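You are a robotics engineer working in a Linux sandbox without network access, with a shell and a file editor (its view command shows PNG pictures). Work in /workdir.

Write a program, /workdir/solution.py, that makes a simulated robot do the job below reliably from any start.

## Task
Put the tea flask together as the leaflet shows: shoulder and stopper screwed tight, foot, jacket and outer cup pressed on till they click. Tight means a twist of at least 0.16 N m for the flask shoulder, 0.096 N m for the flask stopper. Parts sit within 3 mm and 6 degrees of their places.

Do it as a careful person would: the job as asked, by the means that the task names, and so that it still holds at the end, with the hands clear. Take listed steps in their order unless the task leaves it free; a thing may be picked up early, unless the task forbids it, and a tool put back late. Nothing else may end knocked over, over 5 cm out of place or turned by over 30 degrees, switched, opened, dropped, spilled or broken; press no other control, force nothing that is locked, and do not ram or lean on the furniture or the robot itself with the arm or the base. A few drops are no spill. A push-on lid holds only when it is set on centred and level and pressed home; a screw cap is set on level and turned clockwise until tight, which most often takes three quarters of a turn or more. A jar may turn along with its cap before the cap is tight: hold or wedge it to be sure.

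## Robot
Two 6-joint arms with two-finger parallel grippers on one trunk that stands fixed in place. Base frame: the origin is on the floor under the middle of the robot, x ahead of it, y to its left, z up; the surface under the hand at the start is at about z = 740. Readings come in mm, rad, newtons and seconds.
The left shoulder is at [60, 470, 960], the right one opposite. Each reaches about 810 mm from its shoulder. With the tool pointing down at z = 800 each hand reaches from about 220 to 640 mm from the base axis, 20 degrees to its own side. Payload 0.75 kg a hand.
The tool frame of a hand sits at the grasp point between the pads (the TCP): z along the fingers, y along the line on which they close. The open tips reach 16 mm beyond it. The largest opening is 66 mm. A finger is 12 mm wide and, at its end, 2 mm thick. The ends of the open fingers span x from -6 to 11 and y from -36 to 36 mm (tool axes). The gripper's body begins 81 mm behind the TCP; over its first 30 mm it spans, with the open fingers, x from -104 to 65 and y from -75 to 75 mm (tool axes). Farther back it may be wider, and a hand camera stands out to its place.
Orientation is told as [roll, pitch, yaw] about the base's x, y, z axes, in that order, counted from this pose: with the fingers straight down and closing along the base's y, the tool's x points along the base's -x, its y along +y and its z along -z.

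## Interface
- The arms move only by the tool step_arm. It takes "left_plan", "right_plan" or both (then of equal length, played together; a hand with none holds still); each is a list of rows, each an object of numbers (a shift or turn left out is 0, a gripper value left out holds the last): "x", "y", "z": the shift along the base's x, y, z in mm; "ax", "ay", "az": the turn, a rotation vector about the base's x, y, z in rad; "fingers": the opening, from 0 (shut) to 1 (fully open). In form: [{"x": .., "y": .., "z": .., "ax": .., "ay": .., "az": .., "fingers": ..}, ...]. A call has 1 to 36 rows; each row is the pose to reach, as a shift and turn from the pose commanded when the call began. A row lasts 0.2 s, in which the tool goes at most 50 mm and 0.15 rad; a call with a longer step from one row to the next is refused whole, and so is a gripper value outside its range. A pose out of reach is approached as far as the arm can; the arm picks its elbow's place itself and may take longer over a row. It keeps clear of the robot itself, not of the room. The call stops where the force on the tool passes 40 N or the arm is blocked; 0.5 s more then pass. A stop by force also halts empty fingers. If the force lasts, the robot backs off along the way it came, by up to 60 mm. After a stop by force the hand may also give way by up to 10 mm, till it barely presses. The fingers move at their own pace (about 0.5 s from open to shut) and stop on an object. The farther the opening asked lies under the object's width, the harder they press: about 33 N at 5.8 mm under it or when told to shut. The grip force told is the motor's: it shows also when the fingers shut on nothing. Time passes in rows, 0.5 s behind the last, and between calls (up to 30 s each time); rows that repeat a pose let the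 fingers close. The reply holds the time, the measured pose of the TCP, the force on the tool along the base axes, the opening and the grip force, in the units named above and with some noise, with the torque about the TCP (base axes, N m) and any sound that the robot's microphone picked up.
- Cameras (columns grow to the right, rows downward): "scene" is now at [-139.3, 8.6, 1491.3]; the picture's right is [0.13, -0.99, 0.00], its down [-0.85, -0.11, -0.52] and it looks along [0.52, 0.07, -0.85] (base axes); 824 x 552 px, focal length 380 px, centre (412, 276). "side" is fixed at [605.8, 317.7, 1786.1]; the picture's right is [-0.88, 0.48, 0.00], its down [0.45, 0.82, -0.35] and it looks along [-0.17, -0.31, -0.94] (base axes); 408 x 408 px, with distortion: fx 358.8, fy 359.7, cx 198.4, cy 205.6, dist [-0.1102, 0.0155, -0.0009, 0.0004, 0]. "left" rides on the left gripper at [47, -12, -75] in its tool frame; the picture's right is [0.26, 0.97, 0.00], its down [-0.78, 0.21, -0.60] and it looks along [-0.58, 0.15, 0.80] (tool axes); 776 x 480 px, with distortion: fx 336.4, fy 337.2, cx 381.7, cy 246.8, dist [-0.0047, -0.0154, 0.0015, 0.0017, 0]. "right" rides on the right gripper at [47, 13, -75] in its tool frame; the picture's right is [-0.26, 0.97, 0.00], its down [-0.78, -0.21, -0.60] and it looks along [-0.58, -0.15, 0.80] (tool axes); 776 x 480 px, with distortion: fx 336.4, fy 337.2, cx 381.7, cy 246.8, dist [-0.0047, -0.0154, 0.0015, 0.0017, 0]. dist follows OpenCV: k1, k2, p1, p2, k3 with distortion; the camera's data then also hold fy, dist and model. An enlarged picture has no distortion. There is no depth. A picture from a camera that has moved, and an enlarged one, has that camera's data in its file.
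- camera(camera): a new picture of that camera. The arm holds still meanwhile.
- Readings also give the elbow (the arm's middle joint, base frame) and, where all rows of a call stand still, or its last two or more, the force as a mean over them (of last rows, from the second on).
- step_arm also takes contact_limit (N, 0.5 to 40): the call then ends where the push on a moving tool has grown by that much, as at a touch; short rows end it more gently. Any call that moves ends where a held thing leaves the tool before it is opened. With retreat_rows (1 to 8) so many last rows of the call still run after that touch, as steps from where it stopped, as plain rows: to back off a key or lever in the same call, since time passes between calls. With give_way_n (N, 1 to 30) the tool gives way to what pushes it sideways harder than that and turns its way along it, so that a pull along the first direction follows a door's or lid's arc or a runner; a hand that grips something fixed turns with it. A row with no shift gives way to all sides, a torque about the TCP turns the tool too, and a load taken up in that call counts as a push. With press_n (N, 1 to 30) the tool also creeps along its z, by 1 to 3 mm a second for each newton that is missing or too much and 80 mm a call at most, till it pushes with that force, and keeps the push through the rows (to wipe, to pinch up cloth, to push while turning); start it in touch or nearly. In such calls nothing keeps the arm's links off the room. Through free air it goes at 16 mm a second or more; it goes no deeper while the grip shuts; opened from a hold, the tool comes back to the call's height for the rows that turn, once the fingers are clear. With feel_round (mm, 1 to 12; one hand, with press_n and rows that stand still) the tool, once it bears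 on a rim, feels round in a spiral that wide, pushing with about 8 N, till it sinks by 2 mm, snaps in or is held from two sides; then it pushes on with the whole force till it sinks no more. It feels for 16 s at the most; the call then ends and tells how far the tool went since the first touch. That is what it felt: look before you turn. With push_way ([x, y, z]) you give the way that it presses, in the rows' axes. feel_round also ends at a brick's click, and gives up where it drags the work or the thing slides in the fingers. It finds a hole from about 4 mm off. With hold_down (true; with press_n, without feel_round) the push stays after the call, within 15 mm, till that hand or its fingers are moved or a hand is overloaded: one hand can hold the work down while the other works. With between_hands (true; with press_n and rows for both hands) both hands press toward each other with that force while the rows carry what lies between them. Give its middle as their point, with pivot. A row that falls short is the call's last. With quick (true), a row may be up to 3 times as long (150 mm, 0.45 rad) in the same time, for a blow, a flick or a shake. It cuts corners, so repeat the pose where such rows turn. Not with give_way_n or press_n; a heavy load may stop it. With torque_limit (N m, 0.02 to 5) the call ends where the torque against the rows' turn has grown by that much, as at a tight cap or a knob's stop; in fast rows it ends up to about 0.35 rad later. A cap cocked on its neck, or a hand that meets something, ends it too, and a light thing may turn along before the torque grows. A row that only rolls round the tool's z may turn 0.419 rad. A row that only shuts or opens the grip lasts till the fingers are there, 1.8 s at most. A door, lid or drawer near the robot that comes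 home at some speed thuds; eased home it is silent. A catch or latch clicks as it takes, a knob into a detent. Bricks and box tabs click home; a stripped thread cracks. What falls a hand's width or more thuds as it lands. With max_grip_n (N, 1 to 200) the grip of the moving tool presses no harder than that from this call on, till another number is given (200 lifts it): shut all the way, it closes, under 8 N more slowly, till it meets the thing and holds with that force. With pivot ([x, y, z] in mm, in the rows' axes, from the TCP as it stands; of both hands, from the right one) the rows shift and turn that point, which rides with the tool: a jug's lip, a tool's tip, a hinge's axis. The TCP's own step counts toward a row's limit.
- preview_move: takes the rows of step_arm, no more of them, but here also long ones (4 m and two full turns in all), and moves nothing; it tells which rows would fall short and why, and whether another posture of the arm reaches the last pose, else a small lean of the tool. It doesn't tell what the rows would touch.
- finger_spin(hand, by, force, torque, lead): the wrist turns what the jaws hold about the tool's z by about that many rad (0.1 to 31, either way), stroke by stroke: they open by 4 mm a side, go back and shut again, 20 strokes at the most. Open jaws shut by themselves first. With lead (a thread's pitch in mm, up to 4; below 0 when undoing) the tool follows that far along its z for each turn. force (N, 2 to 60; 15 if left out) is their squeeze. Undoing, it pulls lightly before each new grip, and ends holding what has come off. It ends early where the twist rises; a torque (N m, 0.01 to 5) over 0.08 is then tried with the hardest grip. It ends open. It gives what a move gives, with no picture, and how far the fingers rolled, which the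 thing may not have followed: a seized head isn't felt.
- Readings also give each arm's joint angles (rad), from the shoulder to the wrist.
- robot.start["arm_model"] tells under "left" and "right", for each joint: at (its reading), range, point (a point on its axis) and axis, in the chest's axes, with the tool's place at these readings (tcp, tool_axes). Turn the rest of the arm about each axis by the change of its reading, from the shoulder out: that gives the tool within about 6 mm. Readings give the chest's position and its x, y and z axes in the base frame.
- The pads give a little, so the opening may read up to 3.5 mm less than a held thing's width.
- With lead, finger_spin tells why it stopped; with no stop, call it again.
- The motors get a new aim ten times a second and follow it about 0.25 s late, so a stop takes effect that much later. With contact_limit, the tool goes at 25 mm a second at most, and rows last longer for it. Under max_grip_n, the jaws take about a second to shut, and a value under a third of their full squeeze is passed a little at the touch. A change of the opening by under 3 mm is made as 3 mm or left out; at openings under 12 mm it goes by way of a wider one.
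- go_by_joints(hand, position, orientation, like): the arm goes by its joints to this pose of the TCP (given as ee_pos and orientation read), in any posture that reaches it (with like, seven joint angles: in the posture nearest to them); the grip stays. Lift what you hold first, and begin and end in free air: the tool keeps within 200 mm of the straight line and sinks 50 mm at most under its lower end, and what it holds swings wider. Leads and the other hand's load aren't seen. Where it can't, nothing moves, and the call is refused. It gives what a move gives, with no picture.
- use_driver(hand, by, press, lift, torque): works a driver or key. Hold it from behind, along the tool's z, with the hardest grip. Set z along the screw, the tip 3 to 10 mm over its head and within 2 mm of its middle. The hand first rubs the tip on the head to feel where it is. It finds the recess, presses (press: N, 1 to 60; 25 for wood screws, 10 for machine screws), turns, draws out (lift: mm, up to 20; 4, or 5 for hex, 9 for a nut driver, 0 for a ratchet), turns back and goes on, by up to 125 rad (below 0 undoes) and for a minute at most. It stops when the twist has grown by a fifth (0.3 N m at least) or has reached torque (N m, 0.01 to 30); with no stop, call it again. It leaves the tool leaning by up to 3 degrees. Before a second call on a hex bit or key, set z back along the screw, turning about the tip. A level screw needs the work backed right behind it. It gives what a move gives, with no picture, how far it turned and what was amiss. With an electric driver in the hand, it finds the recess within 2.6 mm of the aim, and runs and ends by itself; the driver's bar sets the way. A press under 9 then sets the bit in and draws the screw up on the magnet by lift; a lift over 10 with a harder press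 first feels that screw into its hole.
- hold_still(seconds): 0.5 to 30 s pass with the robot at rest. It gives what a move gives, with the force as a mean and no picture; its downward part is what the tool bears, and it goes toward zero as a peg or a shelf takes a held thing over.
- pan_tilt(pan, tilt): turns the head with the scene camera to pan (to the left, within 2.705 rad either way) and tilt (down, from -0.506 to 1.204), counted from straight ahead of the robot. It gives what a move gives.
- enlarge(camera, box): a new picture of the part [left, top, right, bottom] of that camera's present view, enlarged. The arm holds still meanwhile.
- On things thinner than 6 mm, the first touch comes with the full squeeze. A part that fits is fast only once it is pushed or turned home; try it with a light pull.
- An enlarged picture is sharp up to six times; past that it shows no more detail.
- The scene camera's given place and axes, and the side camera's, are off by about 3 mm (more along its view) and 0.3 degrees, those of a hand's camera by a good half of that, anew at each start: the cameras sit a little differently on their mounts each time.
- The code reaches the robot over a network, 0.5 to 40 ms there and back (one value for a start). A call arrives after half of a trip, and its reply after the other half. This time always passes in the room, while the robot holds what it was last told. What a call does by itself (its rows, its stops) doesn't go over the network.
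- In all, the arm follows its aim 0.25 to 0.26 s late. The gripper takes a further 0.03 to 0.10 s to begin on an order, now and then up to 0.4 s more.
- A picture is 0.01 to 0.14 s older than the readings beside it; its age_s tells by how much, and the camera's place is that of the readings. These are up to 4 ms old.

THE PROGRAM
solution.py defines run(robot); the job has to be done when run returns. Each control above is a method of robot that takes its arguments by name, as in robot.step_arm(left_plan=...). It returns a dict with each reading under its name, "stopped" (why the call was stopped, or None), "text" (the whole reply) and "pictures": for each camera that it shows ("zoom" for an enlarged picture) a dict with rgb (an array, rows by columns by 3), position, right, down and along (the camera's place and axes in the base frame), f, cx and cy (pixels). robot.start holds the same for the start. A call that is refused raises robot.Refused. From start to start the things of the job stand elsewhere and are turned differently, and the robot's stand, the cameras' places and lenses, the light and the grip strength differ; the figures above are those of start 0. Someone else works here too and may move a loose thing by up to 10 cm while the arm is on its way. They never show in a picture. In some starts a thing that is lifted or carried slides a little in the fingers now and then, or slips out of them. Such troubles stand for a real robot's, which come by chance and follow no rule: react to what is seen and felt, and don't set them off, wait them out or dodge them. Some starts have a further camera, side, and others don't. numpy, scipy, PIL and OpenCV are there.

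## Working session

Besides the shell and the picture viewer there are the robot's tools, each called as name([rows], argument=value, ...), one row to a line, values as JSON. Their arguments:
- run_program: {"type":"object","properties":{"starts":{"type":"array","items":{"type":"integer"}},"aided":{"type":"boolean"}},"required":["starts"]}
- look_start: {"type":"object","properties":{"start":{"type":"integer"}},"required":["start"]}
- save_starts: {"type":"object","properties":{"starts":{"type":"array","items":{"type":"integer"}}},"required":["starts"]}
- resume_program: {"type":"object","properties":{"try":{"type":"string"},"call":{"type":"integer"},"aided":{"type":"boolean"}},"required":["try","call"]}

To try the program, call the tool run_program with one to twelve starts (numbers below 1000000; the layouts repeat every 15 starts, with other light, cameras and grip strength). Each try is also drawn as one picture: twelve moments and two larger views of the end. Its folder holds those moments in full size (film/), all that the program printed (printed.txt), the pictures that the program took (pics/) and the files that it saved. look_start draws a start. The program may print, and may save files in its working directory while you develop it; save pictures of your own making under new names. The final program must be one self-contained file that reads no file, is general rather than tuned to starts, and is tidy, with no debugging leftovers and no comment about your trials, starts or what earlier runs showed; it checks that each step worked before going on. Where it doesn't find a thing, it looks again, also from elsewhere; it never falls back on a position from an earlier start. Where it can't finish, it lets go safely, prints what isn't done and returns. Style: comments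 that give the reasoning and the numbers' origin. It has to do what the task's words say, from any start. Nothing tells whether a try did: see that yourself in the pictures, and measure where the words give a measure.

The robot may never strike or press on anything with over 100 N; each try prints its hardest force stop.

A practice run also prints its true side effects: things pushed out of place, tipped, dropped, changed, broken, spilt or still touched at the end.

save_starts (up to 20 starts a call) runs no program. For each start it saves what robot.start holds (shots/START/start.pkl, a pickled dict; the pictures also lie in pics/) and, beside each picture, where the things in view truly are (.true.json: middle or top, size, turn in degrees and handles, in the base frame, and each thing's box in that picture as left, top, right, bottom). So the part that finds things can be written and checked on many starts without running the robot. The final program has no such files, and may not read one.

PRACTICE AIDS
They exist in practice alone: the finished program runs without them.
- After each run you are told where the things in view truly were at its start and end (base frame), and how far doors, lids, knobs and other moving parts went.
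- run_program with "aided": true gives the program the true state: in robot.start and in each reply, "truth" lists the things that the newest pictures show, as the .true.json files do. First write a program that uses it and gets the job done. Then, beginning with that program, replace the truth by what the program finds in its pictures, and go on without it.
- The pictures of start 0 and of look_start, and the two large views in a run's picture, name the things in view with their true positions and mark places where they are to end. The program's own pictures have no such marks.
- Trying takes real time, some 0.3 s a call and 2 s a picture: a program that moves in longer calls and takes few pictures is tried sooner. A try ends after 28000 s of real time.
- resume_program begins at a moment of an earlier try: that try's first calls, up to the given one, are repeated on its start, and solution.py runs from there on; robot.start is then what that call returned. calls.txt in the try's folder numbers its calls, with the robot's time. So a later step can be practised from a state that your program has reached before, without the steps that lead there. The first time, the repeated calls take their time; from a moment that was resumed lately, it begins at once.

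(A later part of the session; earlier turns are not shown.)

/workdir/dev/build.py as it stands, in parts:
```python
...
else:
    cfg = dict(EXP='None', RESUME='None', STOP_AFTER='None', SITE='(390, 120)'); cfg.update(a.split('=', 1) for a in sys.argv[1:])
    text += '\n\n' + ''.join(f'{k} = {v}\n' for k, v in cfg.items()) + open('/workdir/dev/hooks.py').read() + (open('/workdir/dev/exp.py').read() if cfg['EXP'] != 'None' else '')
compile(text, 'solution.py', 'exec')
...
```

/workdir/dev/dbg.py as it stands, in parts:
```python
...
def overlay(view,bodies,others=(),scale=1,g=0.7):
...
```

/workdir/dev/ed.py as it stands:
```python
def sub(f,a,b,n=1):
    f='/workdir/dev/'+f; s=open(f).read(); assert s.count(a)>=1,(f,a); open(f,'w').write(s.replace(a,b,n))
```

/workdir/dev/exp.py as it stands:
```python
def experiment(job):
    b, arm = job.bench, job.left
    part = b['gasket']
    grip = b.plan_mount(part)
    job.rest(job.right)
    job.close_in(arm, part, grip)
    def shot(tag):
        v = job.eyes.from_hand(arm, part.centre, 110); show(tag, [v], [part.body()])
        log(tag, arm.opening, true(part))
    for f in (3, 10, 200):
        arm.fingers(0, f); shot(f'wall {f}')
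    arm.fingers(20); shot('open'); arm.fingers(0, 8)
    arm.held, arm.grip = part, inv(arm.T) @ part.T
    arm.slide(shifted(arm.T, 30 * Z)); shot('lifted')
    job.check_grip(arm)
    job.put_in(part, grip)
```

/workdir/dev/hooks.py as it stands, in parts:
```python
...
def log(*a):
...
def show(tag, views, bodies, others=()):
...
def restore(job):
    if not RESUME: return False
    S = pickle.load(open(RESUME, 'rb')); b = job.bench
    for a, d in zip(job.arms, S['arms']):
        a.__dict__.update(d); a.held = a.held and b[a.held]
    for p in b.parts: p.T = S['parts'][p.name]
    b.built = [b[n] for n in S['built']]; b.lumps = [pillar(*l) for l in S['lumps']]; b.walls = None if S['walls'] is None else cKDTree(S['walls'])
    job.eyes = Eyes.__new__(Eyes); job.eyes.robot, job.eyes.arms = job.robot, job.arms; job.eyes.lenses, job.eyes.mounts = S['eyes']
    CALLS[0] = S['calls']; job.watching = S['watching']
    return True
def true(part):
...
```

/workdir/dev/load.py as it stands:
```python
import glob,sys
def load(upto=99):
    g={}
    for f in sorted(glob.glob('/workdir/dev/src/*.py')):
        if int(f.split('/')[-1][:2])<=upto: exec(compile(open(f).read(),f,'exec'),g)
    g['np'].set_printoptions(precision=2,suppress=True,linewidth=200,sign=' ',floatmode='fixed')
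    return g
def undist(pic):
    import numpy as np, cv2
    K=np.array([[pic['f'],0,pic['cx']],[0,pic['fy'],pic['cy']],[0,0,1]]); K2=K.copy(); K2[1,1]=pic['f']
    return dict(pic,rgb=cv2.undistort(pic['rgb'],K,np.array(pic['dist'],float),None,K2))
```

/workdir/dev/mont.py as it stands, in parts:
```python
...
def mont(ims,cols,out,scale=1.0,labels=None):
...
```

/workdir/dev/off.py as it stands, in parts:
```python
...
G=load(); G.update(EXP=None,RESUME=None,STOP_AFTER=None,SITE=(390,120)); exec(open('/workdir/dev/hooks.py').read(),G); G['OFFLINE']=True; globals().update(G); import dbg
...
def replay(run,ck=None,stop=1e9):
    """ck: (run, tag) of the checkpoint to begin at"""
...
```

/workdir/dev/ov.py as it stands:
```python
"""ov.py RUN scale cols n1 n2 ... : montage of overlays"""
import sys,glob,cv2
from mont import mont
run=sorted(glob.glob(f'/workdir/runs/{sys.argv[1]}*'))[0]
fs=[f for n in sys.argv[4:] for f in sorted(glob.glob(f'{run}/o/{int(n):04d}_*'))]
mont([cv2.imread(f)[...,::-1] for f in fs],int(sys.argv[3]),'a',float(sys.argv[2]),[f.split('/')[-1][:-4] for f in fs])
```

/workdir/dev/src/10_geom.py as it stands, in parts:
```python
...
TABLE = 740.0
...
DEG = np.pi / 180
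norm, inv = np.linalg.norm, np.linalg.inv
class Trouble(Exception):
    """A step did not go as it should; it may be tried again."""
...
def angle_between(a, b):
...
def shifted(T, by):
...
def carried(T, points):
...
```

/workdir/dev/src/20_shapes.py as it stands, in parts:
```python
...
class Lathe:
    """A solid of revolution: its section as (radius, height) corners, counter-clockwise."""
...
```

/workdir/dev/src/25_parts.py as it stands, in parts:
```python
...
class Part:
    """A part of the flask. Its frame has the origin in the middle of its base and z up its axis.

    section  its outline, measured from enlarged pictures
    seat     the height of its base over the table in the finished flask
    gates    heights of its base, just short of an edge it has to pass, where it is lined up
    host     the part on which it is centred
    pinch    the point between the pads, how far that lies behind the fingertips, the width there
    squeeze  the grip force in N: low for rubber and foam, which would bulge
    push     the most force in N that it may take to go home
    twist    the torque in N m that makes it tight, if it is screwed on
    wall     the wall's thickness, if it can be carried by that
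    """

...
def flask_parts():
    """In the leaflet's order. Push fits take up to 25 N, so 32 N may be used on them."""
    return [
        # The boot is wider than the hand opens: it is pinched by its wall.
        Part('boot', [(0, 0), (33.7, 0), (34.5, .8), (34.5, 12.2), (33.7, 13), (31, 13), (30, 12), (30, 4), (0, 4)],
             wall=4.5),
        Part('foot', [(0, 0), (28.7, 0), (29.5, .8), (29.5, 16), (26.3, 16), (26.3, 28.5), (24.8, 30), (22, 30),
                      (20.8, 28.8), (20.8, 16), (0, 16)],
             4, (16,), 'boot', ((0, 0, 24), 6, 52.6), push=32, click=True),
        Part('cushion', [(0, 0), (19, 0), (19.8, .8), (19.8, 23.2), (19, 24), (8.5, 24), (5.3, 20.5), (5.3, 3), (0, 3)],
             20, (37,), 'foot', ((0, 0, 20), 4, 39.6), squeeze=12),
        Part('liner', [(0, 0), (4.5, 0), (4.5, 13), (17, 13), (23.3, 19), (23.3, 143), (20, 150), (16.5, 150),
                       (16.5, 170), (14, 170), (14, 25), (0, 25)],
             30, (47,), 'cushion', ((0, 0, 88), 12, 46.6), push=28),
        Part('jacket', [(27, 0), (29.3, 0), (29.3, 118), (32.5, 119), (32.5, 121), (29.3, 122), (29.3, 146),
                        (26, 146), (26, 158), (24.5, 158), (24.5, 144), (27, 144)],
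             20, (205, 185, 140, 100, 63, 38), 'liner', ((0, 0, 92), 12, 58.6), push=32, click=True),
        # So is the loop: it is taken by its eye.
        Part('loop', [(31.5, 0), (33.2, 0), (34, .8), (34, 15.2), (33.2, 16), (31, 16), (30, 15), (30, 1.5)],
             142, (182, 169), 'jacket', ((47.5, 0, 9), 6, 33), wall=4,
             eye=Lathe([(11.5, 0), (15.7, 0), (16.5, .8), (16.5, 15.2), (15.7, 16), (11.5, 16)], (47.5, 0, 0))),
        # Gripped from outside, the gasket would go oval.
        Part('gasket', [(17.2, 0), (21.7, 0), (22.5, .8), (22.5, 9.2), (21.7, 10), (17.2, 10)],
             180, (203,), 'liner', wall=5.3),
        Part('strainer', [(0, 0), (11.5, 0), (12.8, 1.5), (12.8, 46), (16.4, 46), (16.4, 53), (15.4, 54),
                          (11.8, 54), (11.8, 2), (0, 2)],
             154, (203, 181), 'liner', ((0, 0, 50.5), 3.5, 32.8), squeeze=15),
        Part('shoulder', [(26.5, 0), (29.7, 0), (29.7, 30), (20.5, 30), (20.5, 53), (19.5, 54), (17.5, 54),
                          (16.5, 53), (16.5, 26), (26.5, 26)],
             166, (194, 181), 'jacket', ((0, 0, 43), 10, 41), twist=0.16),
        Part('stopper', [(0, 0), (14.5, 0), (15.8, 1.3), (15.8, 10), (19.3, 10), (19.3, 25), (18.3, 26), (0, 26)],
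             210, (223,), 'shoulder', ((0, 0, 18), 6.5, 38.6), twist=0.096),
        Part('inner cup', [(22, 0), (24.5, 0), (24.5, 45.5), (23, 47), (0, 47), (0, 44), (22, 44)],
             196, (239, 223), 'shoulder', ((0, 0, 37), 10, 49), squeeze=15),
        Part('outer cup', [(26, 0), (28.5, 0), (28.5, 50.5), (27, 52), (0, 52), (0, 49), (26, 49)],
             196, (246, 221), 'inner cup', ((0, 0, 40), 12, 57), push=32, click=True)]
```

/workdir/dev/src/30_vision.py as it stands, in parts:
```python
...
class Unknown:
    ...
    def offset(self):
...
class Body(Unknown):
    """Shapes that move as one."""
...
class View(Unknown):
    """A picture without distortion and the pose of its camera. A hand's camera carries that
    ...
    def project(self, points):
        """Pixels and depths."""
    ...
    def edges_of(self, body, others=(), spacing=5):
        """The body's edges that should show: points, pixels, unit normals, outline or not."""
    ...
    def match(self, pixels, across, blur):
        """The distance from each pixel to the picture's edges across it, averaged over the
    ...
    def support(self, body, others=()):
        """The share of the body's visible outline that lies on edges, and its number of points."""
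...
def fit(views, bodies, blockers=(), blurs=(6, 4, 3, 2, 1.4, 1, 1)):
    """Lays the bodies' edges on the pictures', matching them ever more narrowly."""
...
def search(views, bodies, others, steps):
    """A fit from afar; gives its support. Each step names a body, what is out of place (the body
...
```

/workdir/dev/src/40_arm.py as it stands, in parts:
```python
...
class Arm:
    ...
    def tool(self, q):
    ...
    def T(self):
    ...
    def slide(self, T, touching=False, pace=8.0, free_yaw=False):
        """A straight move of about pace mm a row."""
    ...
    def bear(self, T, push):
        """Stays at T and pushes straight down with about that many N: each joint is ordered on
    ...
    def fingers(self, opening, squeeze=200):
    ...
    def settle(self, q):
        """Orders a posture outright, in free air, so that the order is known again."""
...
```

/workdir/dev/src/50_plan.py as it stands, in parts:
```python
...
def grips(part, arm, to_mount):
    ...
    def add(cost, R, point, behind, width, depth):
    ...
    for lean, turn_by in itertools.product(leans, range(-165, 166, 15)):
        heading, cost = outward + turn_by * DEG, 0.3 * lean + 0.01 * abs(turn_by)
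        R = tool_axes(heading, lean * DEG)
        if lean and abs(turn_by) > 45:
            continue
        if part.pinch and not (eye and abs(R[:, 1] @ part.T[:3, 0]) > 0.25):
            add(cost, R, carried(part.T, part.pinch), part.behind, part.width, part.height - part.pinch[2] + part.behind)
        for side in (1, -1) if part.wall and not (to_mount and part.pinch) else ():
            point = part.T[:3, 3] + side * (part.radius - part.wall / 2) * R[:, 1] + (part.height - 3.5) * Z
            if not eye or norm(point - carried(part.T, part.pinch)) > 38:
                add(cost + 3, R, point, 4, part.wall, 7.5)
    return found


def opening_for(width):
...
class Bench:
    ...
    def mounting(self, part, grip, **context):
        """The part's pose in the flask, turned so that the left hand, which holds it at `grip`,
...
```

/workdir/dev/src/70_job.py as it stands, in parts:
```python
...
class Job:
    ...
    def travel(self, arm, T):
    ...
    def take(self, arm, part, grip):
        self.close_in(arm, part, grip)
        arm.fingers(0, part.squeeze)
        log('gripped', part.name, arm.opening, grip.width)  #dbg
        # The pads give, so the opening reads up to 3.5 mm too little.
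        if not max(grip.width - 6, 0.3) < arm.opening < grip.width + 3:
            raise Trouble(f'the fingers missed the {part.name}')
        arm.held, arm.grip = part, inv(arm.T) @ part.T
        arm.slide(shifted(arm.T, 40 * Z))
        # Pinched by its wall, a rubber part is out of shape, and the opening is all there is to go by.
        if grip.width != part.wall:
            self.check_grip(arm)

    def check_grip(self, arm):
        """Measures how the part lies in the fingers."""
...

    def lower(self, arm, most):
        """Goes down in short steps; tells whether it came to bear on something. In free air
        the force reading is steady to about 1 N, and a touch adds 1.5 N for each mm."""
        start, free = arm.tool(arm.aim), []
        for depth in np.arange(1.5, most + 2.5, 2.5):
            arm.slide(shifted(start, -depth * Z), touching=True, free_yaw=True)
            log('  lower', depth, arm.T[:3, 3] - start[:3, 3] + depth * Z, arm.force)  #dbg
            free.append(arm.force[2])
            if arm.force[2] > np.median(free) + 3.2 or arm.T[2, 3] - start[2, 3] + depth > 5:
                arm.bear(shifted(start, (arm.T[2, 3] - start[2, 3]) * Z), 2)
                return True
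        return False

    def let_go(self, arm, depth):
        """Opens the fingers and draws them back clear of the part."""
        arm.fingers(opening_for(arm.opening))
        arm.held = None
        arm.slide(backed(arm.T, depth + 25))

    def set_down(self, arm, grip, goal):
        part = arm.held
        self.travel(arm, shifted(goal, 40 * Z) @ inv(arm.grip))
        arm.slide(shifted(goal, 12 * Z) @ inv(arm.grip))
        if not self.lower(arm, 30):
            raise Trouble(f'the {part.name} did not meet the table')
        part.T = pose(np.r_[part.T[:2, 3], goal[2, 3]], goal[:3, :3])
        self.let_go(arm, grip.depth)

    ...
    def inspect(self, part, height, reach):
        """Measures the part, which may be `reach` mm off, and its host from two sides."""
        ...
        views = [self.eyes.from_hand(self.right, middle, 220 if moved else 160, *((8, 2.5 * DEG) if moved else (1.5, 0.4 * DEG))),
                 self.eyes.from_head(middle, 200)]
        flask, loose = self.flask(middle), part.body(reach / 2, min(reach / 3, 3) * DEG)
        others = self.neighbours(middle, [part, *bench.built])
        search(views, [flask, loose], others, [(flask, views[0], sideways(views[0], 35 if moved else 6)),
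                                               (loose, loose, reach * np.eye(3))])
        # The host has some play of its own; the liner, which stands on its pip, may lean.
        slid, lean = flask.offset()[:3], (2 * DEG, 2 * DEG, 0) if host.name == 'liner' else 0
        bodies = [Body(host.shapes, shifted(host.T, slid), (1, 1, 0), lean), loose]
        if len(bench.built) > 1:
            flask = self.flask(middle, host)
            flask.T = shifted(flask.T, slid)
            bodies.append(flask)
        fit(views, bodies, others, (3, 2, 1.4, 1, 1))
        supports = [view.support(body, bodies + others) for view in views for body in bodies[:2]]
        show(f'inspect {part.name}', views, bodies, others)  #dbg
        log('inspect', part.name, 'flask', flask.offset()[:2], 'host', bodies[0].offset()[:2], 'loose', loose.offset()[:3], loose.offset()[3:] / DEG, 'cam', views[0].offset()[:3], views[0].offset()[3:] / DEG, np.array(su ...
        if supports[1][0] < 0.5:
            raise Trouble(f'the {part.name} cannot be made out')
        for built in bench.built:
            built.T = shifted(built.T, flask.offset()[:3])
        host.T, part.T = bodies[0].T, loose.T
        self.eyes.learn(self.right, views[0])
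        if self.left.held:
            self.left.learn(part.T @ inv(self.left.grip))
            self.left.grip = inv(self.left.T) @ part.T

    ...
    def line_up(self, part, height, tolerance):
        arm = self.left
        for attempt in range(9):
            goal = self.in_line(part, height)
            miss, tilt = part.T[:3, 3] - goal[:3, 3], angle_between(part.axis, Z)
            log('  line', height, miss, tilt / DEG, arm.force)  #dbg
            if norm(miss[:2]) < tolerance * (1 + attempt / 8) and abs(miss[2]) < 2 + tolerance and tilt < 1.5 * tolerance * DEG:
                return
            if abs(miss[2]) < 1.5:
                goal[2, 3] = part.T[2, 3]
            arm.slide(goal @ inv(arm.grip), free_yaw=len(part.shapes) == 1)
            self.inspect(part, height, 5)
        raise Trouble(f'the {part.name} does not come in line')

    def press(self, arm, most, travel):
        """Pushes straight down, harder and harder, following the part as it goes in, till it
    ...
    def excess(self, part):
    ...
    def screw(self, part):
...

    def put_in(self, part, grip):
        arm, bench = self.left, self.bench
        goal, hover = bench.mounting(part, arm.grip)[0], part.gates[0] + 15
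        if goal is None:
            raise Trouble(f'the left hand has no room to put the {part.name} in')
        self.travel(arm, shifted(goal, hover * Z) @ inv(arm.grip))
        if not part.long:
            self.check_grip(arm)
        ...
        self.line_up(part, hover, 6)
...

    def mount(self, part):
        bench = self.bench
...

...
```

resume_program(try="016_start0", call=408, aided=true)

```text
start 0: the program ran to its end; ended at 698 s after 58 calls; force stops 0; side effects: none; picture: runs/018_start0/film.png
truly, at the start (base frame, mm): flask boot middle [537.0, 70.0, 746.0], turned 22.0 degrees; liner cushion middle [631.0, 151.0, 752.0], turned -52.0 degrees; steel liner middle [375.0, 269.0, 764.0], turned -146.0 degrees; carry loop middle [457.0, -291.0, 748.0], turned 63.0 degrees; neck gasket middle [393.0, -18.0, 745.0], turned 147.0 degrees; tea strainer middle [522.0, -10.0, 767.0], turned -5.0 degrees; inner cup middle [449.0, -174.0, 764.0], turned 50.0 degrees; flask foot middle [537.0, 203.0, 755.0], turned -169.0 degrees; flask jacket middle [277.0, 268.0, 772.0], turned 101.0 degrees; flask shoulder middle [291.0, -50.0, 767.0], turned 9.0 degrees; flask stopper middle [609.0, -89.0, 753.0], turned -34.0 degrees; outer cup middle [377.0, 471.0, 766.0], turned -74.0 degrees; liner block middle [610.0, 290.0, 752.0], turned -90.0 degrees
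truly, at the end (base frame, mm): flask boot middle [396.0, 110.0, 746.0], turned 25.0 degrees; steel liner middle [395.0, 110.0, 855.0], turned 71.0 degrees; carry loop middle [405.0, 122.0, 890.0], turned 53.0 degrees; neck gasket middle [396.0, 110.0, 941.0], turned -56.0 degrees; tea strainer middle [522.0, -10.0, 767.0], turned -5.0 degrees; inner cup middle [449.0, -174.0, 764.0], turned 50.0 degrees; flask foot middle [396.0, 110.0, 759.0], turned -102.0 degrees; flask jacket middle [396.0, 110.0, 839.0], turned 142.0 degrees; flask shoulder middle [291.0, -50.0, 767.0], turned 9.0 degrees; flask stopper middle [609.0, -89.0, 753.0], turned -34.0 degrees; outer cup middle [377.0, 471.0, 766.0], turned -74.0 degrees; liner block middle [610.0, 290.0, 752.0], turned -90.0 degrees; flask leaflet middle [793.0, -64.0, 873.0], turned -91.0 degrees
ilt 3 yaw 147.0 z [768.0, 780.0]
436 held gasket [ 0.77 -1.19  0.89] [ 0.72 -2.52 -0.01] 0.99 5.60 TRUE [393.0, -20.0, 774.0] size [45.0, 45.0, 10.0] tilt 3 yaw 147.0 z [768.0, 780.0]
440 held gasket [-0.00 -0.30  0.48] [-0.58  0.33 -0.00] 0.98 5.60 TRUE [394.0, 125.0, 964.0] size [45.0, 45.0, 10.0] tilt 1 yaw -61.0 z [959.0, 969.0]
444 inspect gasket flask [-0.21 -6.03] host [ 0.17 -0.05] loose [-0.36  9.46 -0.23] [ 0.26 -1.60  0.03] cam [-8.12  3.09 -1.54] [0.43 0.07 0.72] [  0.54  65.00   0.92  60.00   0.69  71.00   0.90 124.00]
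444   line 218 [-0.51 15.45  2.98] 1.56 [ 1.06 -1.59  3.14]
447 inspect gasket flask [-0.11 -0.03] host [0.31 1.01] loose [ 0.08  0.56 -0.92] [ 0.40 -0.08 -0.00] cam [0.74 1.00 0.32] [-0.23  0.15 -0.01] [  0.66  76.00   1.00  89.00   0.78  58.00   0.97 115.00]
447   line 218 [-0.88  1.86 -5.49] 0.61 [-6.44  8.04 -2.84]
447   line 203 [-0.88  1.86  9.51] 0.61 [-6.44  8.04 -2.84]
450 inspect gasket flask [0.01 0.03] host [-0.04  0.51] loose [ 0.38  0.23 -0.06] [ 0.04 -0.17 -0.00] cam [0.50 0.58 0.42] [-0.11  0.15 -0.01] [  0.80  40.00   0.98  93.00   0.74  39.00   0.96 112.00]
450   line 203 [0.07 0.31 1.43] 0.37 [ 1.08 -1.42  2.79]
451   lower 1.50 [ 0.57  0.11 -0.59] [ 1.03 -1.41  2.86]
452   lower 4.00 [ 0.83 -0.27  0.52] [ 2.51 -3.49  6.98]
453   lower 6.50 [ 1.31 -0.76  2.92] [ 2.44 -3.11  9.94]
454   lower 9.00 [ 1.96 -1.82  5.22] [ 4.94 -6.03 16.73]
457 inspect gasket flask [ 1.16 -1.28] host [-0.15  0.46] loose [-0.77  0.08  0.47] [-0.83  0.42 -0.01] cam [-0.31  0.54  0.78] [-0.38 -0.21  0.15] [ 0.61 47.00  0.97 87.00  0.79 36.00  0.97 99.00]
457 landed gasket 20.81 TRUE [397.0, 107.0, 944.0] size [45.0, 45.0, 10.0] tilt 0 yaw -61.0 z [939.0, 949.0]
458   press 4 [ 1.28 -1.32  0.00] [ 5.53 -6.77 15.53] [0.06 0.07 0.05]
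459   press 8 [ 0.79 -1.01 -0.11] [ 5.52 -7.05 18.94] [ 0.13  0.24 -0.01]
462 inspect gasket flask [-0.79  0.73] host [-0.10  0.35] loose [ 0.01 -0.30  0.02] [ 0.08  0.30 -0.01] cam [ 0.08 -0.28  0.50] [ 0.08  0.21 -0.08] [ 0.61 46.00  0.97 86.00  0.88 37.00  0.97 99.00]
462 pressed gasket 20.82 TRUE [395.0, 108.0, 944.0] size [45.0, 45.0, 10.0] tilt 1 yaw -61.0 z [939.0, 949.0]
466 inspect gasket flask [-0.02  0.63] host [-0.04  0.27] loose [ 0.98  1.91 -4.98] [ 7.97  1.96 -0.07] cam [ 0.58 -0.05  0.39] [ 0.04  0.34 -0.11] [  0.52  54.00   0.88 119.00   0.63  41.00   0.98 117.00]
466 seated gasket [ 2.01  0.74 16.58] 7.26 TRUE [396.0, 110.0, 941.0] size [45.0, 45.0, 10.0] tilt 10 yaw -56.0 z [932.0, 951.0]
```

```bash
cd /workdir/dev && grep -E "wall|open|lifted" ../runs/018_start0/printed.txt | cut -c1-100; ls ../runs/018_start0/o | tr '\n' ' '; python3 ov.py 018 0.5 3 $(ls ../runs/018_start0/o | grep -E "wall|lifted|open" | cut -c1-4 | sed 's/^0//'); cp ../pics/a.png ../pics/b.png;  python3 ov.py 018 0.8 1 450 457 466
```

```text
426 wall 3 5.60 TRUE [394.0, -19.0, 746.0] size [45.0, 45.0, 10.0] tilt 4 yaw 146.0 z [740.0, 753.0]
428 wall 10 5.60 TRUE [394.0, -19.0, 746.0] size [45.0, 45.0, 10.0] tilt 4 yaw 146.0 z [740.0, 753.0
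430 wall 200 5.00 TRUE [394.0, -20.0, 746.0] size [45.0, 45.0, 10.0] tilt 3 yaw 145.0 z [740.0, 753.
432 open 20.10 TRUE [394.0, -20.0, 745.0] size [45.0, 45.0, 10.0] tilt 0 yaw 145.0 z [740.0, 750.0]
435 lifted 5.60 TRUE [393.0, -20.0, 774.0] size [45.0, 45.0, 10.0] tilt 3 yaw 147.0 z [768.0, 780.0]
0414_sight_gasket.jpg 0416_sight_gasket.jpg 0418_sight_gasket.jpg 0420_sight_gasket.jpg 0422_sight_gasket.jpg 0424_sight_gasket.jpg 0426_wall_3.jpg 0428_wall_10.jpg 0430_wall_200.jpg 0432_open.jpg 0435_lifted.jpg 0436_held_gasket.jpg 0440_held_gasket.jpg 0444_inspect_gasket.jpg 0447_inspect_gasket.jpg 0450_inspect_gasket.jpg 0457_inspect_gasket.jpg 0462_inspect_gasket.jpg 0466_inspect_gasket.jpg 
```

View /workdir/pics/b.png

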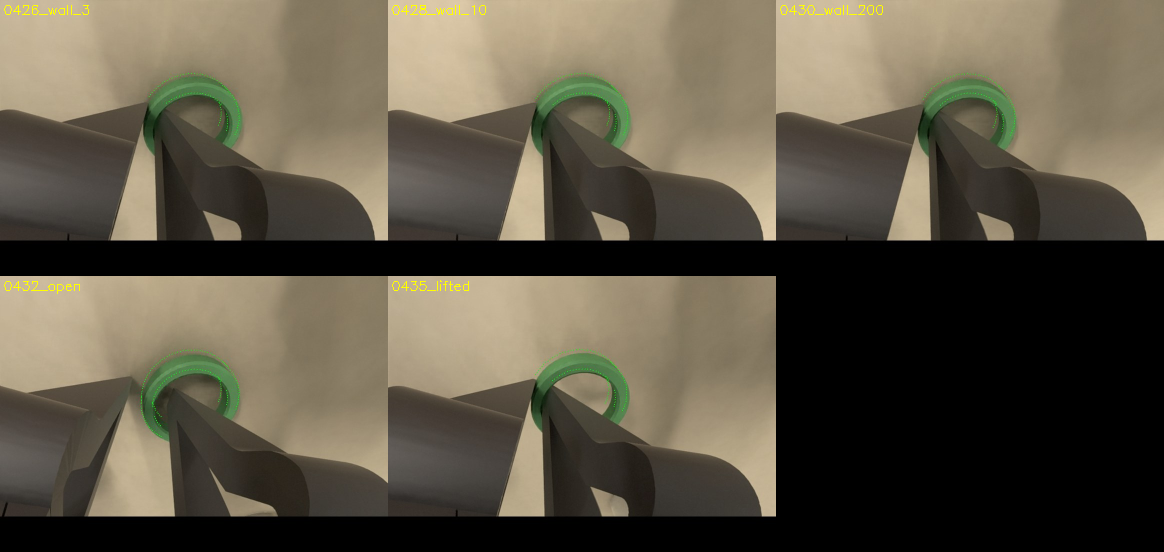

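View /workdir/pics/a.png

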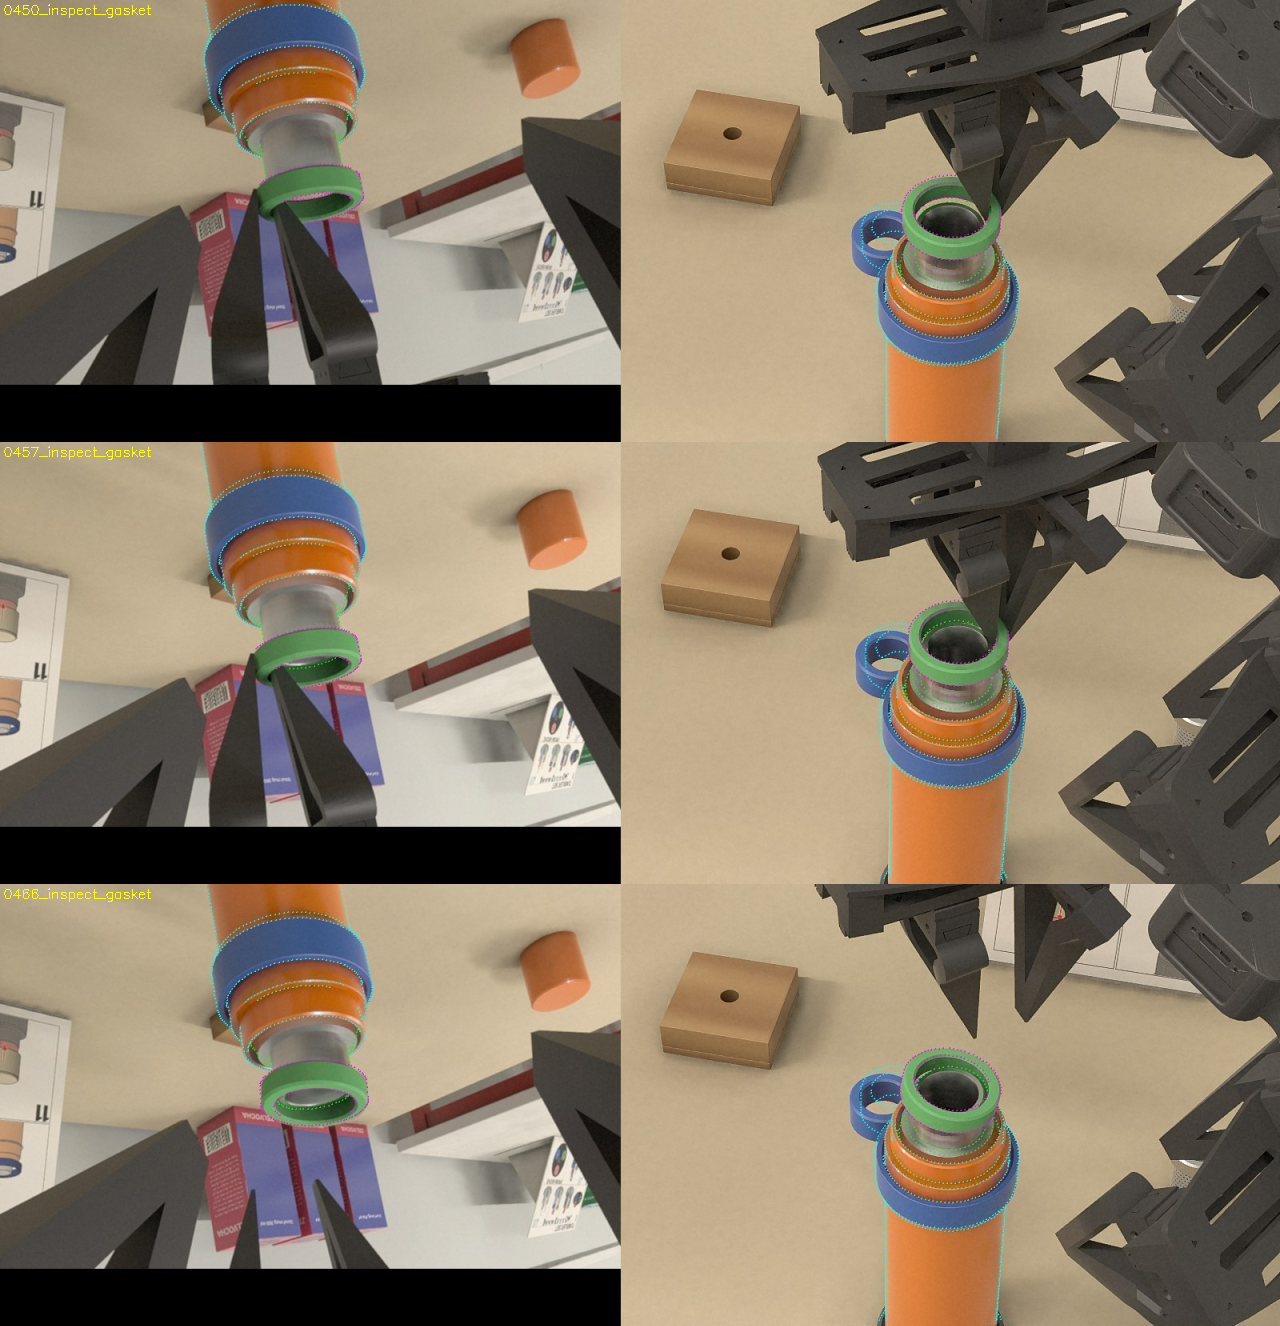

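```bash
cd /workdir/dev && cat > cases.py <<'E'
from off import *
import copy
def cases(run,ck,stop=1e9,quiet=True):
    """Inputs of every show() call in a replay."""
    out={}; old=G['show'],G['log']
    G['show']=lambda tag,views,bodies,others=(): out.__setitem__(G['CALLS'][0],copy.deepcopy((tag,views,bodies,list(others))))
    if quiet: G['log']=lambda *a: None
    try: replay(run,ck,stop)
    except Trouble as e: print(e)
    G['show'],G['log']=old
    return out
def crop(view,bodies,others,point,half,scale=3):
    u,v=view.project(np.array(point))[0].astype(int); im=dbg.overlay(view,bodies,others,scale,g=0.9)
    im=np.pad(im,((half*scale,)*2,(half*scale,)*2,(0,0)))
    return im[v*scale:(v+2*half)*scale,u*scale:(u+2*half)*scale]
E
cat > t4.py <<'E'
from cases import *
from mont import mont
G['EXP']=1; exec(open('/workdir/dev/exp.py').read(),G)
C=cases('018',('016','gasket'))
ims=[]
for n in (444,447):
    tag,views,bodies,others=C[n]; host=bodies[0]
    top=carried(host.T,170*Z); print('before',top,[v.support(host,bodies) for v in views], 'jacket',bodies[2].T[:3,3], 'lean',host.T[:3,2])
    h=Body(host.shapes,host.T,(2,2,1),0,170*Z)
    s=search(views,[h],bodies[1:],[(h,h,4*np.eye(3))]); print(s,h.offset()[:3],[v.support(h,bodies[1:]) for v in views])
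    ims+=[crop(v,[h],bodies[1:],top-12*Z,100) for v in views]
mont(ims[:2],2,'a')
E
python3 t4.py
```

```text
before [ 388.23  112.73  942.80] [(0.5447005853545531, 65), (0.691234001845332, 71)] jacket [ 387.95  113.07  740.91] lean [-0.01  0.00  1.00]
0.7986455453579555 [ 0.30  0.61  0.04] [(0.8390478811549441, 73), (0.7612035969004102, 85)]
before [ 389.07  112.64  942.81] [(0.6620301069570705, 76), (0.779434025489525, 58)] jacket [ 387.84  113.04  740.91] lean [-0.01 -0.00  1.00]
0.8027432557618533 [-0.14  0.44 -0.36] [(0.7831125677211679, 83), (0.8242735528424823, 69)]
```

View /workdir/pics/a.png

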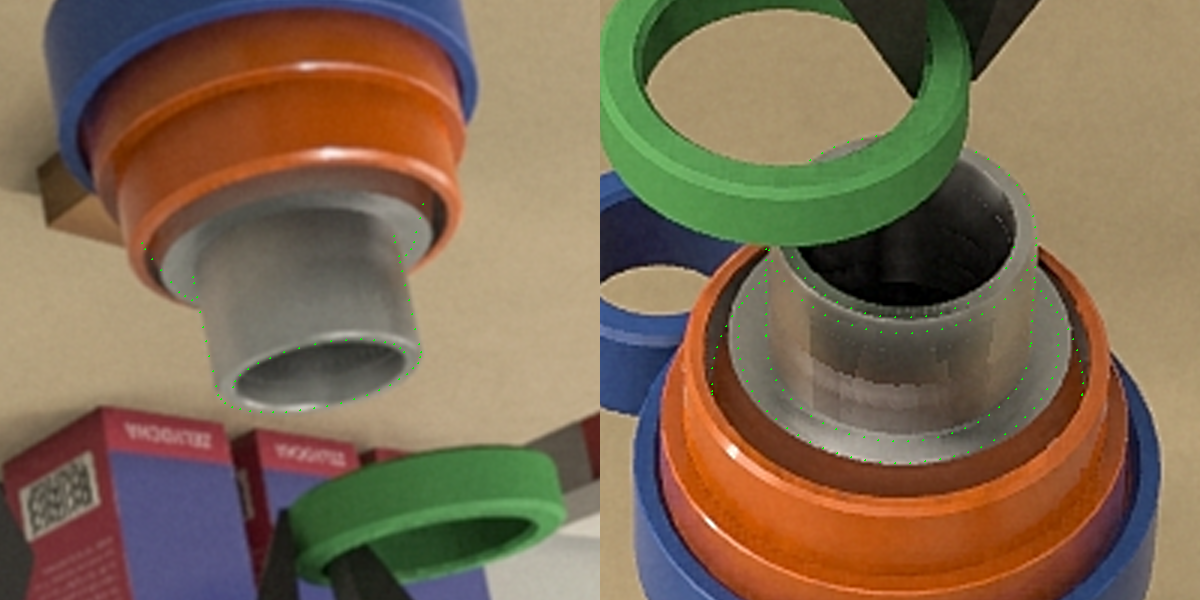

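```bash
cd /workdir/dev && cat >> cases.py <<'E'
def tune(samples,make,p0,steps=(0.6,0.3,0.15),free=None):
    """samples: (views, body, blockers); make(params)->shapes. Coordinate ascent on the summed edge score."""
    def score(p):
        tot=n=0
        for views,body,others in samples:
            b=copy.copy(body); b.shapes=make(p); fit([View.__new__(View).__class__ and copy.copy(v) for v in views][:0] or [],[],[],()) 
            vs=[copy.copy(v) for v in views]
            for v in vs: v.spread=v.spread*0+1e-5; v.first=v.T
            fit(vs,[b],others,(2,1.4,1,1))
            for v in vs:
                _,px,ac,o=v.edges_of(b,others,3)
                if len(px)>5:
                    m,w=v.match(px,ac,1.0); tot+=(w*np.exp(-.5*(m/0.8)**2)).sum(); n+=len(px)
        return tot/n
    p=np.array(p0,float); best=score(p); print('start',best)
    for st in steps:
        for _ in range(3):
            moved=False
            for i in free or range(len(p)):
                for d in (st,-st):
                    q=p.copy(); q[i]+=d; s=score(q)
                    if s>best+1e-3: p,best,moved=q,s,True; break
            if not moved: break
        print(st,p,best)
    return p
E
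cat > t4.py <<'E'
from cases import *
from mont import mont
G['EXP']=1; exec(open('/workdir/dev/exp.py').read(),G)
C=cases('018',('016','gasket')); G['EXP']=None
S=[]
for n in (444,447):
    tag,views,bodies,others=C[n]; host=bodies[0]
    S.append((views,Body(host.shapes,host.T,(2,2,2),0,170*Z),bodies[1:]))
C2=cases('016',('014','loop'))
for n in (382,408):
    tag,views,bodies,others=C2[n]; fl=bodies[2]; sh=[s for s in fl.shapes if s.height>160][0]; fl.shapes=[s for s in fl.shapes if s is not sh]
    S.append((views,Body([sh],shifted(fl.T,sh.at),(2,2,2),0,170*Z),bodies))
def make(p):
    r0,a,b,c,rn,ri=p
    return [Lathe([(0,0),(4.5,0),(4.5,13),(17,13),(23.3,19),(r0,a),(b,c),(rn,c),(rn,170),(ri,170),(ri,25),(0,25)])]
for v,b,o in S:
    b.shapes=make([23.3,146,21.6,150,16.5,14]); print(search(v,[b],o,[(b,b,3*np.eye(3))]),b.offset()[:3])
p=tune(S,make,[23.3,146,21.6,150,16.5,14],free=[1,2,3,4,5])
ims=[]
for v,b,o in (S[0],S[3]):
    b.shapes=make(p); fit(v,[b],o,(2,1,1)); print([x.support(b,o) for x in v]); ims+=[crop(x,[b],o,carried(b.T,160*Z),80,4) for x in v]
mont(ims,2,'a',0.9)
E
python3 t4.py
```

```text
END 414 enlarge vs step_arm
0.8418184698727951 [ 1.74  0.76 -0.80]
0.9152546183833029 [ 1.31  0.72 -1.34]
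0.8643033414576894 [ 0.10  0.02 -2.85]
0.8830569449487643 [ 1.10  0.53 -2.29]
start 0.5210377112467057
0.6 [  23.30  144.20   21.60  150.60   16.50   13.40] 0.5625942307491462
0.3 [  23.30  144.20   21.60  150.30   16.20   13.40] 0.5740306034874413
0.15 [  23.30  144.20   21.60  150.15   16.20   13.40] 0.5752460720239551
[(0.9165574972477118, 76), (0.8858881945386881, 84)]
[(0.9180020773039094, 101), (0.948669076212658, 105)]
```

View /workdir/pics/a.png

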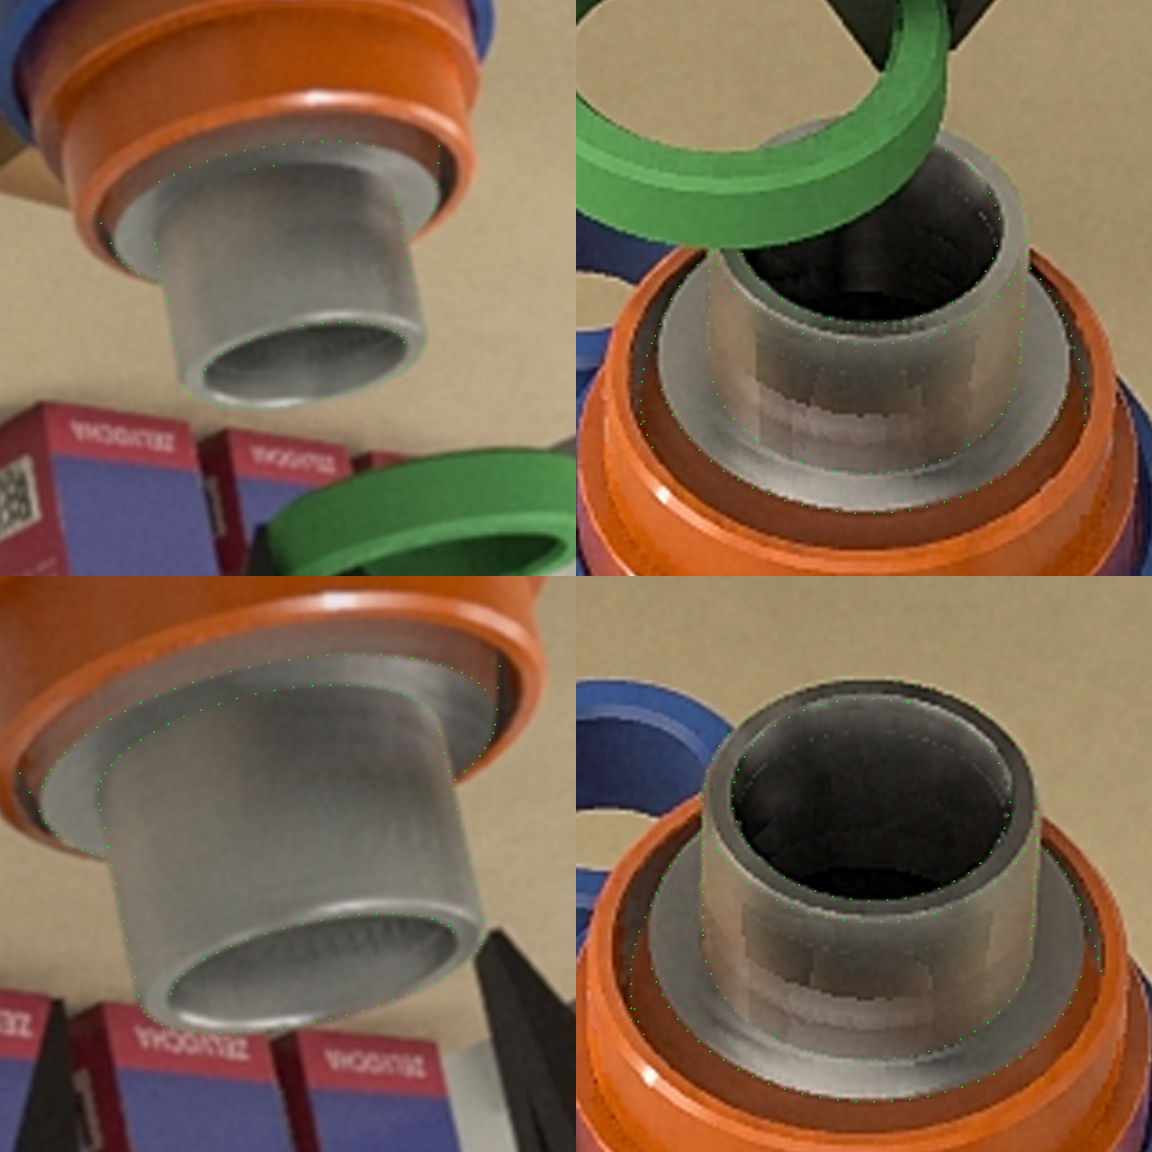

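```bash
cd /workdir/dev && python3 - <<'E'
from ed import sub
sub('src/25_parts.py',"""(23.3, 19), (23.3, 143), (20, 150), (16.5, 150),
                       (16.5, 170), (14, 170), (14, 25), (0, 25)],""","""(23.3, 19), (23.3, 144.2), (21.6, 150), (16.2, 150),
                       (16.2, 170), (13.4, 170), (13.4, 25), (0, 25)],""")
sub('src/25_parts.py',"180, (203,), 'liner', wall=5.3),","180, (203,), 'liner', squeeze=10, wall=5.3),")
sub('src/25_parts.py',"             wall=4.5),","             squeeze=10, wall=4.5),")
sub('src/25_parts.py',"154, (203, 181)","154, (203,)")
sub('src/25_parts.py',"196, (246, 221)","196, (246,)")
sub('src/25_parts.py',"20, (205, 185, 140, 100, 63, 38)","20, (205, 185, 140, 100, 63, 37)")
sub('src/25_parts.py',"    gates    heights of its base, just short of an edge it has to pass, where it is lined up","    gates    heights of its base at which it is lined up, the last 3 mm over the narrowest entry")
sub('src/50_plan.py',"(part.height - 3.5) * Z","(0.6 * part.height + 2) * Z")
sub('src/50_plan.py',"add(cost + 3, R, point, 4, part.wall, 7.5)","add(cost + 3, R, point, 2, part.wall, 0.4 * part.height)")
s=open('src/70_job.py').read()
a=s.index('    def lower(self'); b=s.index('    def let_go')
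s=s[:a]+'''    def lower(self, arm, depths):
        """Goes down to these depths in turn; tells whether it came to bear on something. On the
        way down through free air, friction reads as 2 to 3 N; a touch adds 1.5 N for each mm."""
        start, free = arm.tool(arm.aim), [3.5]
        for depth in depths:
            arm.slide(shifted(start, -depth * Z), touching=True, free_yaw=True)
            log('  lower', depth, arm.T[:3, 3] - start[:3, 3] + depth * Z, arm.force)  #dbg
            if arm.force[2] > np.median(free) + 3.2 or arm.T[2, 3] - start[2, 3] + depth > 5:
                arm.bear(shifted(start, (arm.T[2, 3] - start[2, 3]) * Z), 0)
                return True
            free.append(arm.force[2])
        return False

'''+s[b:]
s=s.replace('''        arm.fingers(opening_for(arm.opening))
        arm.held = None
''','''        arm.held = None
        arm.fingers(opening_for(arm.opening))
''')
s=s.replace("if not self.lower(arm, 30):","if not self.lower(arm, np.arange(2, 33, 2.5)):")
s=s.replace('''        # Pinched by its wall, a rubber part is out of shape, and the opening is all there is to go by.
        if grip.width != part.wall:
            self.check_grip(arm)
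''','''        self.check_grip(arm)
''')
s=s.replace("shifted(host.T, slid), (1, 1, 0), lean), loose]","shifted(host.T, slid), (1, 1, 0.5), lean), loose]")
s=s.replace("        fit(views, bodies, others, (3, 2, 1.4, 1, 1))\n","        fit(views, bodies, others, (4, 3, 2, 1.4, 1, 1))\n")
s=s.replace("        host.T, part.T = bodies[0].T, loose.T\n","        host.T, part.T = shifted(bodies[0].T, -bodies[0].offset()[2] * Z), loose.T\n")
s=s.replace("free_yaw=len(part.shapes) == 1)","free_yaw=not part.wall)")
a=s.index('    def put_in(self'); b=s.index('    def mount(self')
s=s[:a]+'''    def enter(self, part):
        """Lowers the part through its narrowest entry. The clearance of about 1 mm is little more
        than the arm's play, so where the part lands on the rim it is lifted and lined up anew."""
        arm, gate = self.left, part.gates[-1]
        for attempt in range(6):
            self.line_up(part, gate, 0.7)
            way, rim = self.excess(part), part.T[2, 3] - TABLE - gate + 3
            self.lower(arm, np.unique(np.r_[np.arange(rim - 1, min(rim + 7, way), 1.8), np.arange(way, rim + 7, -5),
                                            way + np.array([2.5, 5, 7.5])]))
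            self.inspect(part, (gate + part.seat) / 2, 5)
            log('landed', part.name, self.excess(part), true(part))  #dbg
            if part.T[2, 3] - TABLE < gate - 5:
                return
            arm.slide(shifted(arm.T, 6 * Z))
            self.inspect(part, gate, 5)
        raise Trouble(f'the {part.name} does not go in')

    def put_in(self, part, grip):
        arm, bench = self.left, self.bench
        goal, hover = bench.mounting(part, arm.grip)[0], part.gates[0] + 15
        if goal is None:
            raise Trouble(f'the left hand has no room to put the {part.name} in')
        self.travel(arm, shifted(goal, hover * Z) @ inv(arm.grip))
        if not part.long:
            self.check_grip(arm)
        self.inspect(part, hover - 10, 24 if part.long else 15)
        self.line_up(part, hover, 6)
        for gate in part.gates[:-1]:
            self.line_up(part, gate, 2.0 if part.long else 1.3)
        self.enter(part)
        if part.click or (part.pinch and self.excess(part) > 1.5 and not part.twist):
            self.press(arm, part.push, self.excess(part) + 3)
            self.inspect(part, part.seat + 10, 5)
            log('pressed', part.name, self.excess(part), true(part))  #dbg
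        if part.twist:
            self.screw(part)
        self.let_go(arm, grip.depth + (20 if part.long else 0))
        if part.twist:
            arm.settle(arm.q)
        self.inspect(part, part.seat + 10, 5 + max(self.excess(part), 0))
        log('seated', part.name, part.T[:3, 3] - bench.site - part.seat * Z, angle_between(part.axis, Z) / DEG, true(part))  #dbg
        part.T = shifted(part.T, -self.excess(part) * Z)

'''+s[b:]
open('src/70_job.py','w').write(s)
sub('hooks.py',"    b.built = [b[n] for n in S['built']];","    b.built = [b[n] for n in S['built']]\n    for p in b.built: p.T[2, 3] = TABLE + p.seat\n    pass;")
E
python3 build.py STOP_AFTER="'outer cup'" RESUME="'/workdir/runs/016_start0/ck_gasket.pkl'"
```

```text
1548 lines
```

resume_program(try="016_start0", call=408, aided=true)

```text
start 0: the program crashed; ended at 795 s after 127 calls; force stops 0; side effects: tf gasket is still touched; picture: runs/019_start0/film.png
truly, at the start (base frame, mm): flask boot middle [537.0, 70.0, 746.0], turned 22.0 degrees; liner cushion middle [631.0, 151.0, 752.0], turned -52.0 degrees; steel liner middle [375.0, 269.0, 764.0], turned -146.0 degrees; carry loop middle [457.0, -291.0, 748.0], turned 63.0 degrees; neck gasket middle [393.0, -18.0, 745.0], turned 147.0 degrees; tea strainer middle [522.0, -10.0, 767.0], turned -5.0 degrees; inner cup middle [449.0, -174.0, 764.0], turned 50.0 degrees; flask foot middle [537.0, 203.0, 755.0], turned -169.0 degrees; flask jacket middle [277.0, 268.0, 772.0], turned 101.0 degrees; flask shoulder middle [291.0, -50.0, 767.0], turned 9.0 degrees; flask stopper middle [609.0, -89.0, 753.0], turned -34.0 degrees; outer cup middle [377.0, 471.0, 766.0], turned -74.0 degrees; liner block middle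 [610.0, 290.0, 752.0], turned -90.0 degrees
truly, at the end (base frame, mm): flask boot middle [396.0, 111.0, 746.0], turned 25.0 degrees; steel liner middle [395.0, 111.0, 855.0], turned 71.0 degrees; carry loop middle [405.0, 122.0, 890.0], turned 53.0 degrees; neck gasket middle [396.0, 110.0, 949.0], turned -58.0 degrees; tea strainer middle [522.0, -10.0, 767.0], turned -5.0 degrees; inner cup middle [449.0, -174.0, 764.0], turned 50.0 degrees; flask foot middle [396.0, 111.0, 759.0], turned -102.0 degrees; flask jacket middle [396.0, 111.0, 839.0], turned 142.0 degrees; flask shoulder middle [291.0, -50.0, 767.0], turned 9.0 degrees; flask stopper middle [609.0, -89.0, 753.0], turned -34.0 degrees; outer cup middle [377.0, 471.0, 766.0], turned -74.0 degrees; liner block middle [610.0, 290.0, 752.0], turned -90.0 degrees; flask leaflet middle [793.0, -64.0, 873.0], turned -91.0 degrees
ect gasket flask [0.24 0.16] host [-0.27 -0.05] loose [-0.08 -0.03  0.21] [-0.21  0.41 -0.01] cam [-0.18 -0.06  0.14] [-0.01 -0.04  0.02] [  0.96  46.00   0.98  83.00   0.89  36.00   0.98 102.00]
516 landed gasket 19.24 TRUE [398.0, 109.0, 944.0] size [45.0, 45.0, 10.0] tilt 1 yaw -58.0 z [938.0, 949.0]
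519 inspect gasket flask [-0.19  0.20] host [0.07 0.15] loose [-0.05 -0.02  0.11] [-0.13 -0.40  0.01] cam [ 0.09  0.08 -0.09] [-0.02 -0.03 -0.00] [  0.94  63.00   0.94  88.00   0.93  50.00   0.97 112.00]
519   line 203 [ 1.30 -1.64  2.43] 1.16 [ 0.57 -0.42 -3.28]
522 inspect gasket flask [-0.01  0.00] host [-0.11  0.07] loose [ 0.38  0.44 -0.18] [ 0.64 -0.23  0.00] cam [0.23 0.09 0.05] [ 0.02  0.08 -0.02] [  0.95  42.00   0.98  92.00   0.93  42.00   0.97 113.00]
522   line 203 [ 0.19  1.23 -0.01] 0.51 [ 1.07 -0.99  2.01]
525 inspect gasket flask [-0.01  0.01] host [-0.14  0.02] loose [ 0.08 -0.48 -0.30] [ 0.03  0.05 -0.00] cam [ 0.00 -0.01  0.04] [0.01 0.03 0.00] [  0.95  40.00   0.98  95.00   0.94  41.00   0.97 113.00]
525   line 203 [-0.20 -0.61 -0.24] 0.05 [ 4.13 -5.19 -0.32]
526   lower 1.76 [ 0.87 -0.89  0.97] [ 0.51 -0.52  2.28]
527   lower 3.56 [ 0.65 -0.97  0.59] [ 1.02 -1.28  3.01]
528   lower 5.36 [ 0.89 -1.12  1.97] [ 1.92 -2.38  5.19]
529   lower 7.16 [ 1.51 -2.04  3.52] [ 4.75 -5.72 13.11]
532 inspect gasket flask [-0.10 -0.10] host [-0.10 -0.13] loose [-0.22  0.07  0.61] [-0.04  0.57 -0.01] cam [-0.14  0.02  0.16] [-0.03 -0.02  0.03] [  0.95  42.00   0.97  82.00   0.92  32.00   0.97 103.00]
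532 landed gasket 19.44 TRUE [397.0, 109.0, 944.0] size [45.0, 45.0, 10.0] tilt 1 yaw -58.0 z [939.0, 950.0]
535 inspect gasket flask [-0.01  0.29] host [-0.26  0.03] loose [ 0.55 -0.10 -0.47] [ 0.48 -0.44 -0.01] cam [ 0.34 -0.05  0.16] [ 0.06  0.16 -0.06] [  0.93  49.00   0.98  94.00   0.90  46.00   0.97 112.00]
Traceback (most recent call last):
  File "solution.py", line 1477, in run
    job.mount(part)
    ~~~~~~~~~^^^^^^
  File "solution.py", line 1455, in mount
    self.put_in(part, grip)
    ~~~~~~~~~~~^^^^^^^^^^^^
  File "solution.py", line 1435, in put_in
    self.enter(part)
    ~~~~~~~~~~^^^^^^
  File "solution.py", line 1421, in enter
    raise Trouble(f'the {part.name} does not go in')
<run_path>.Trouble: the gasket does not go in
```

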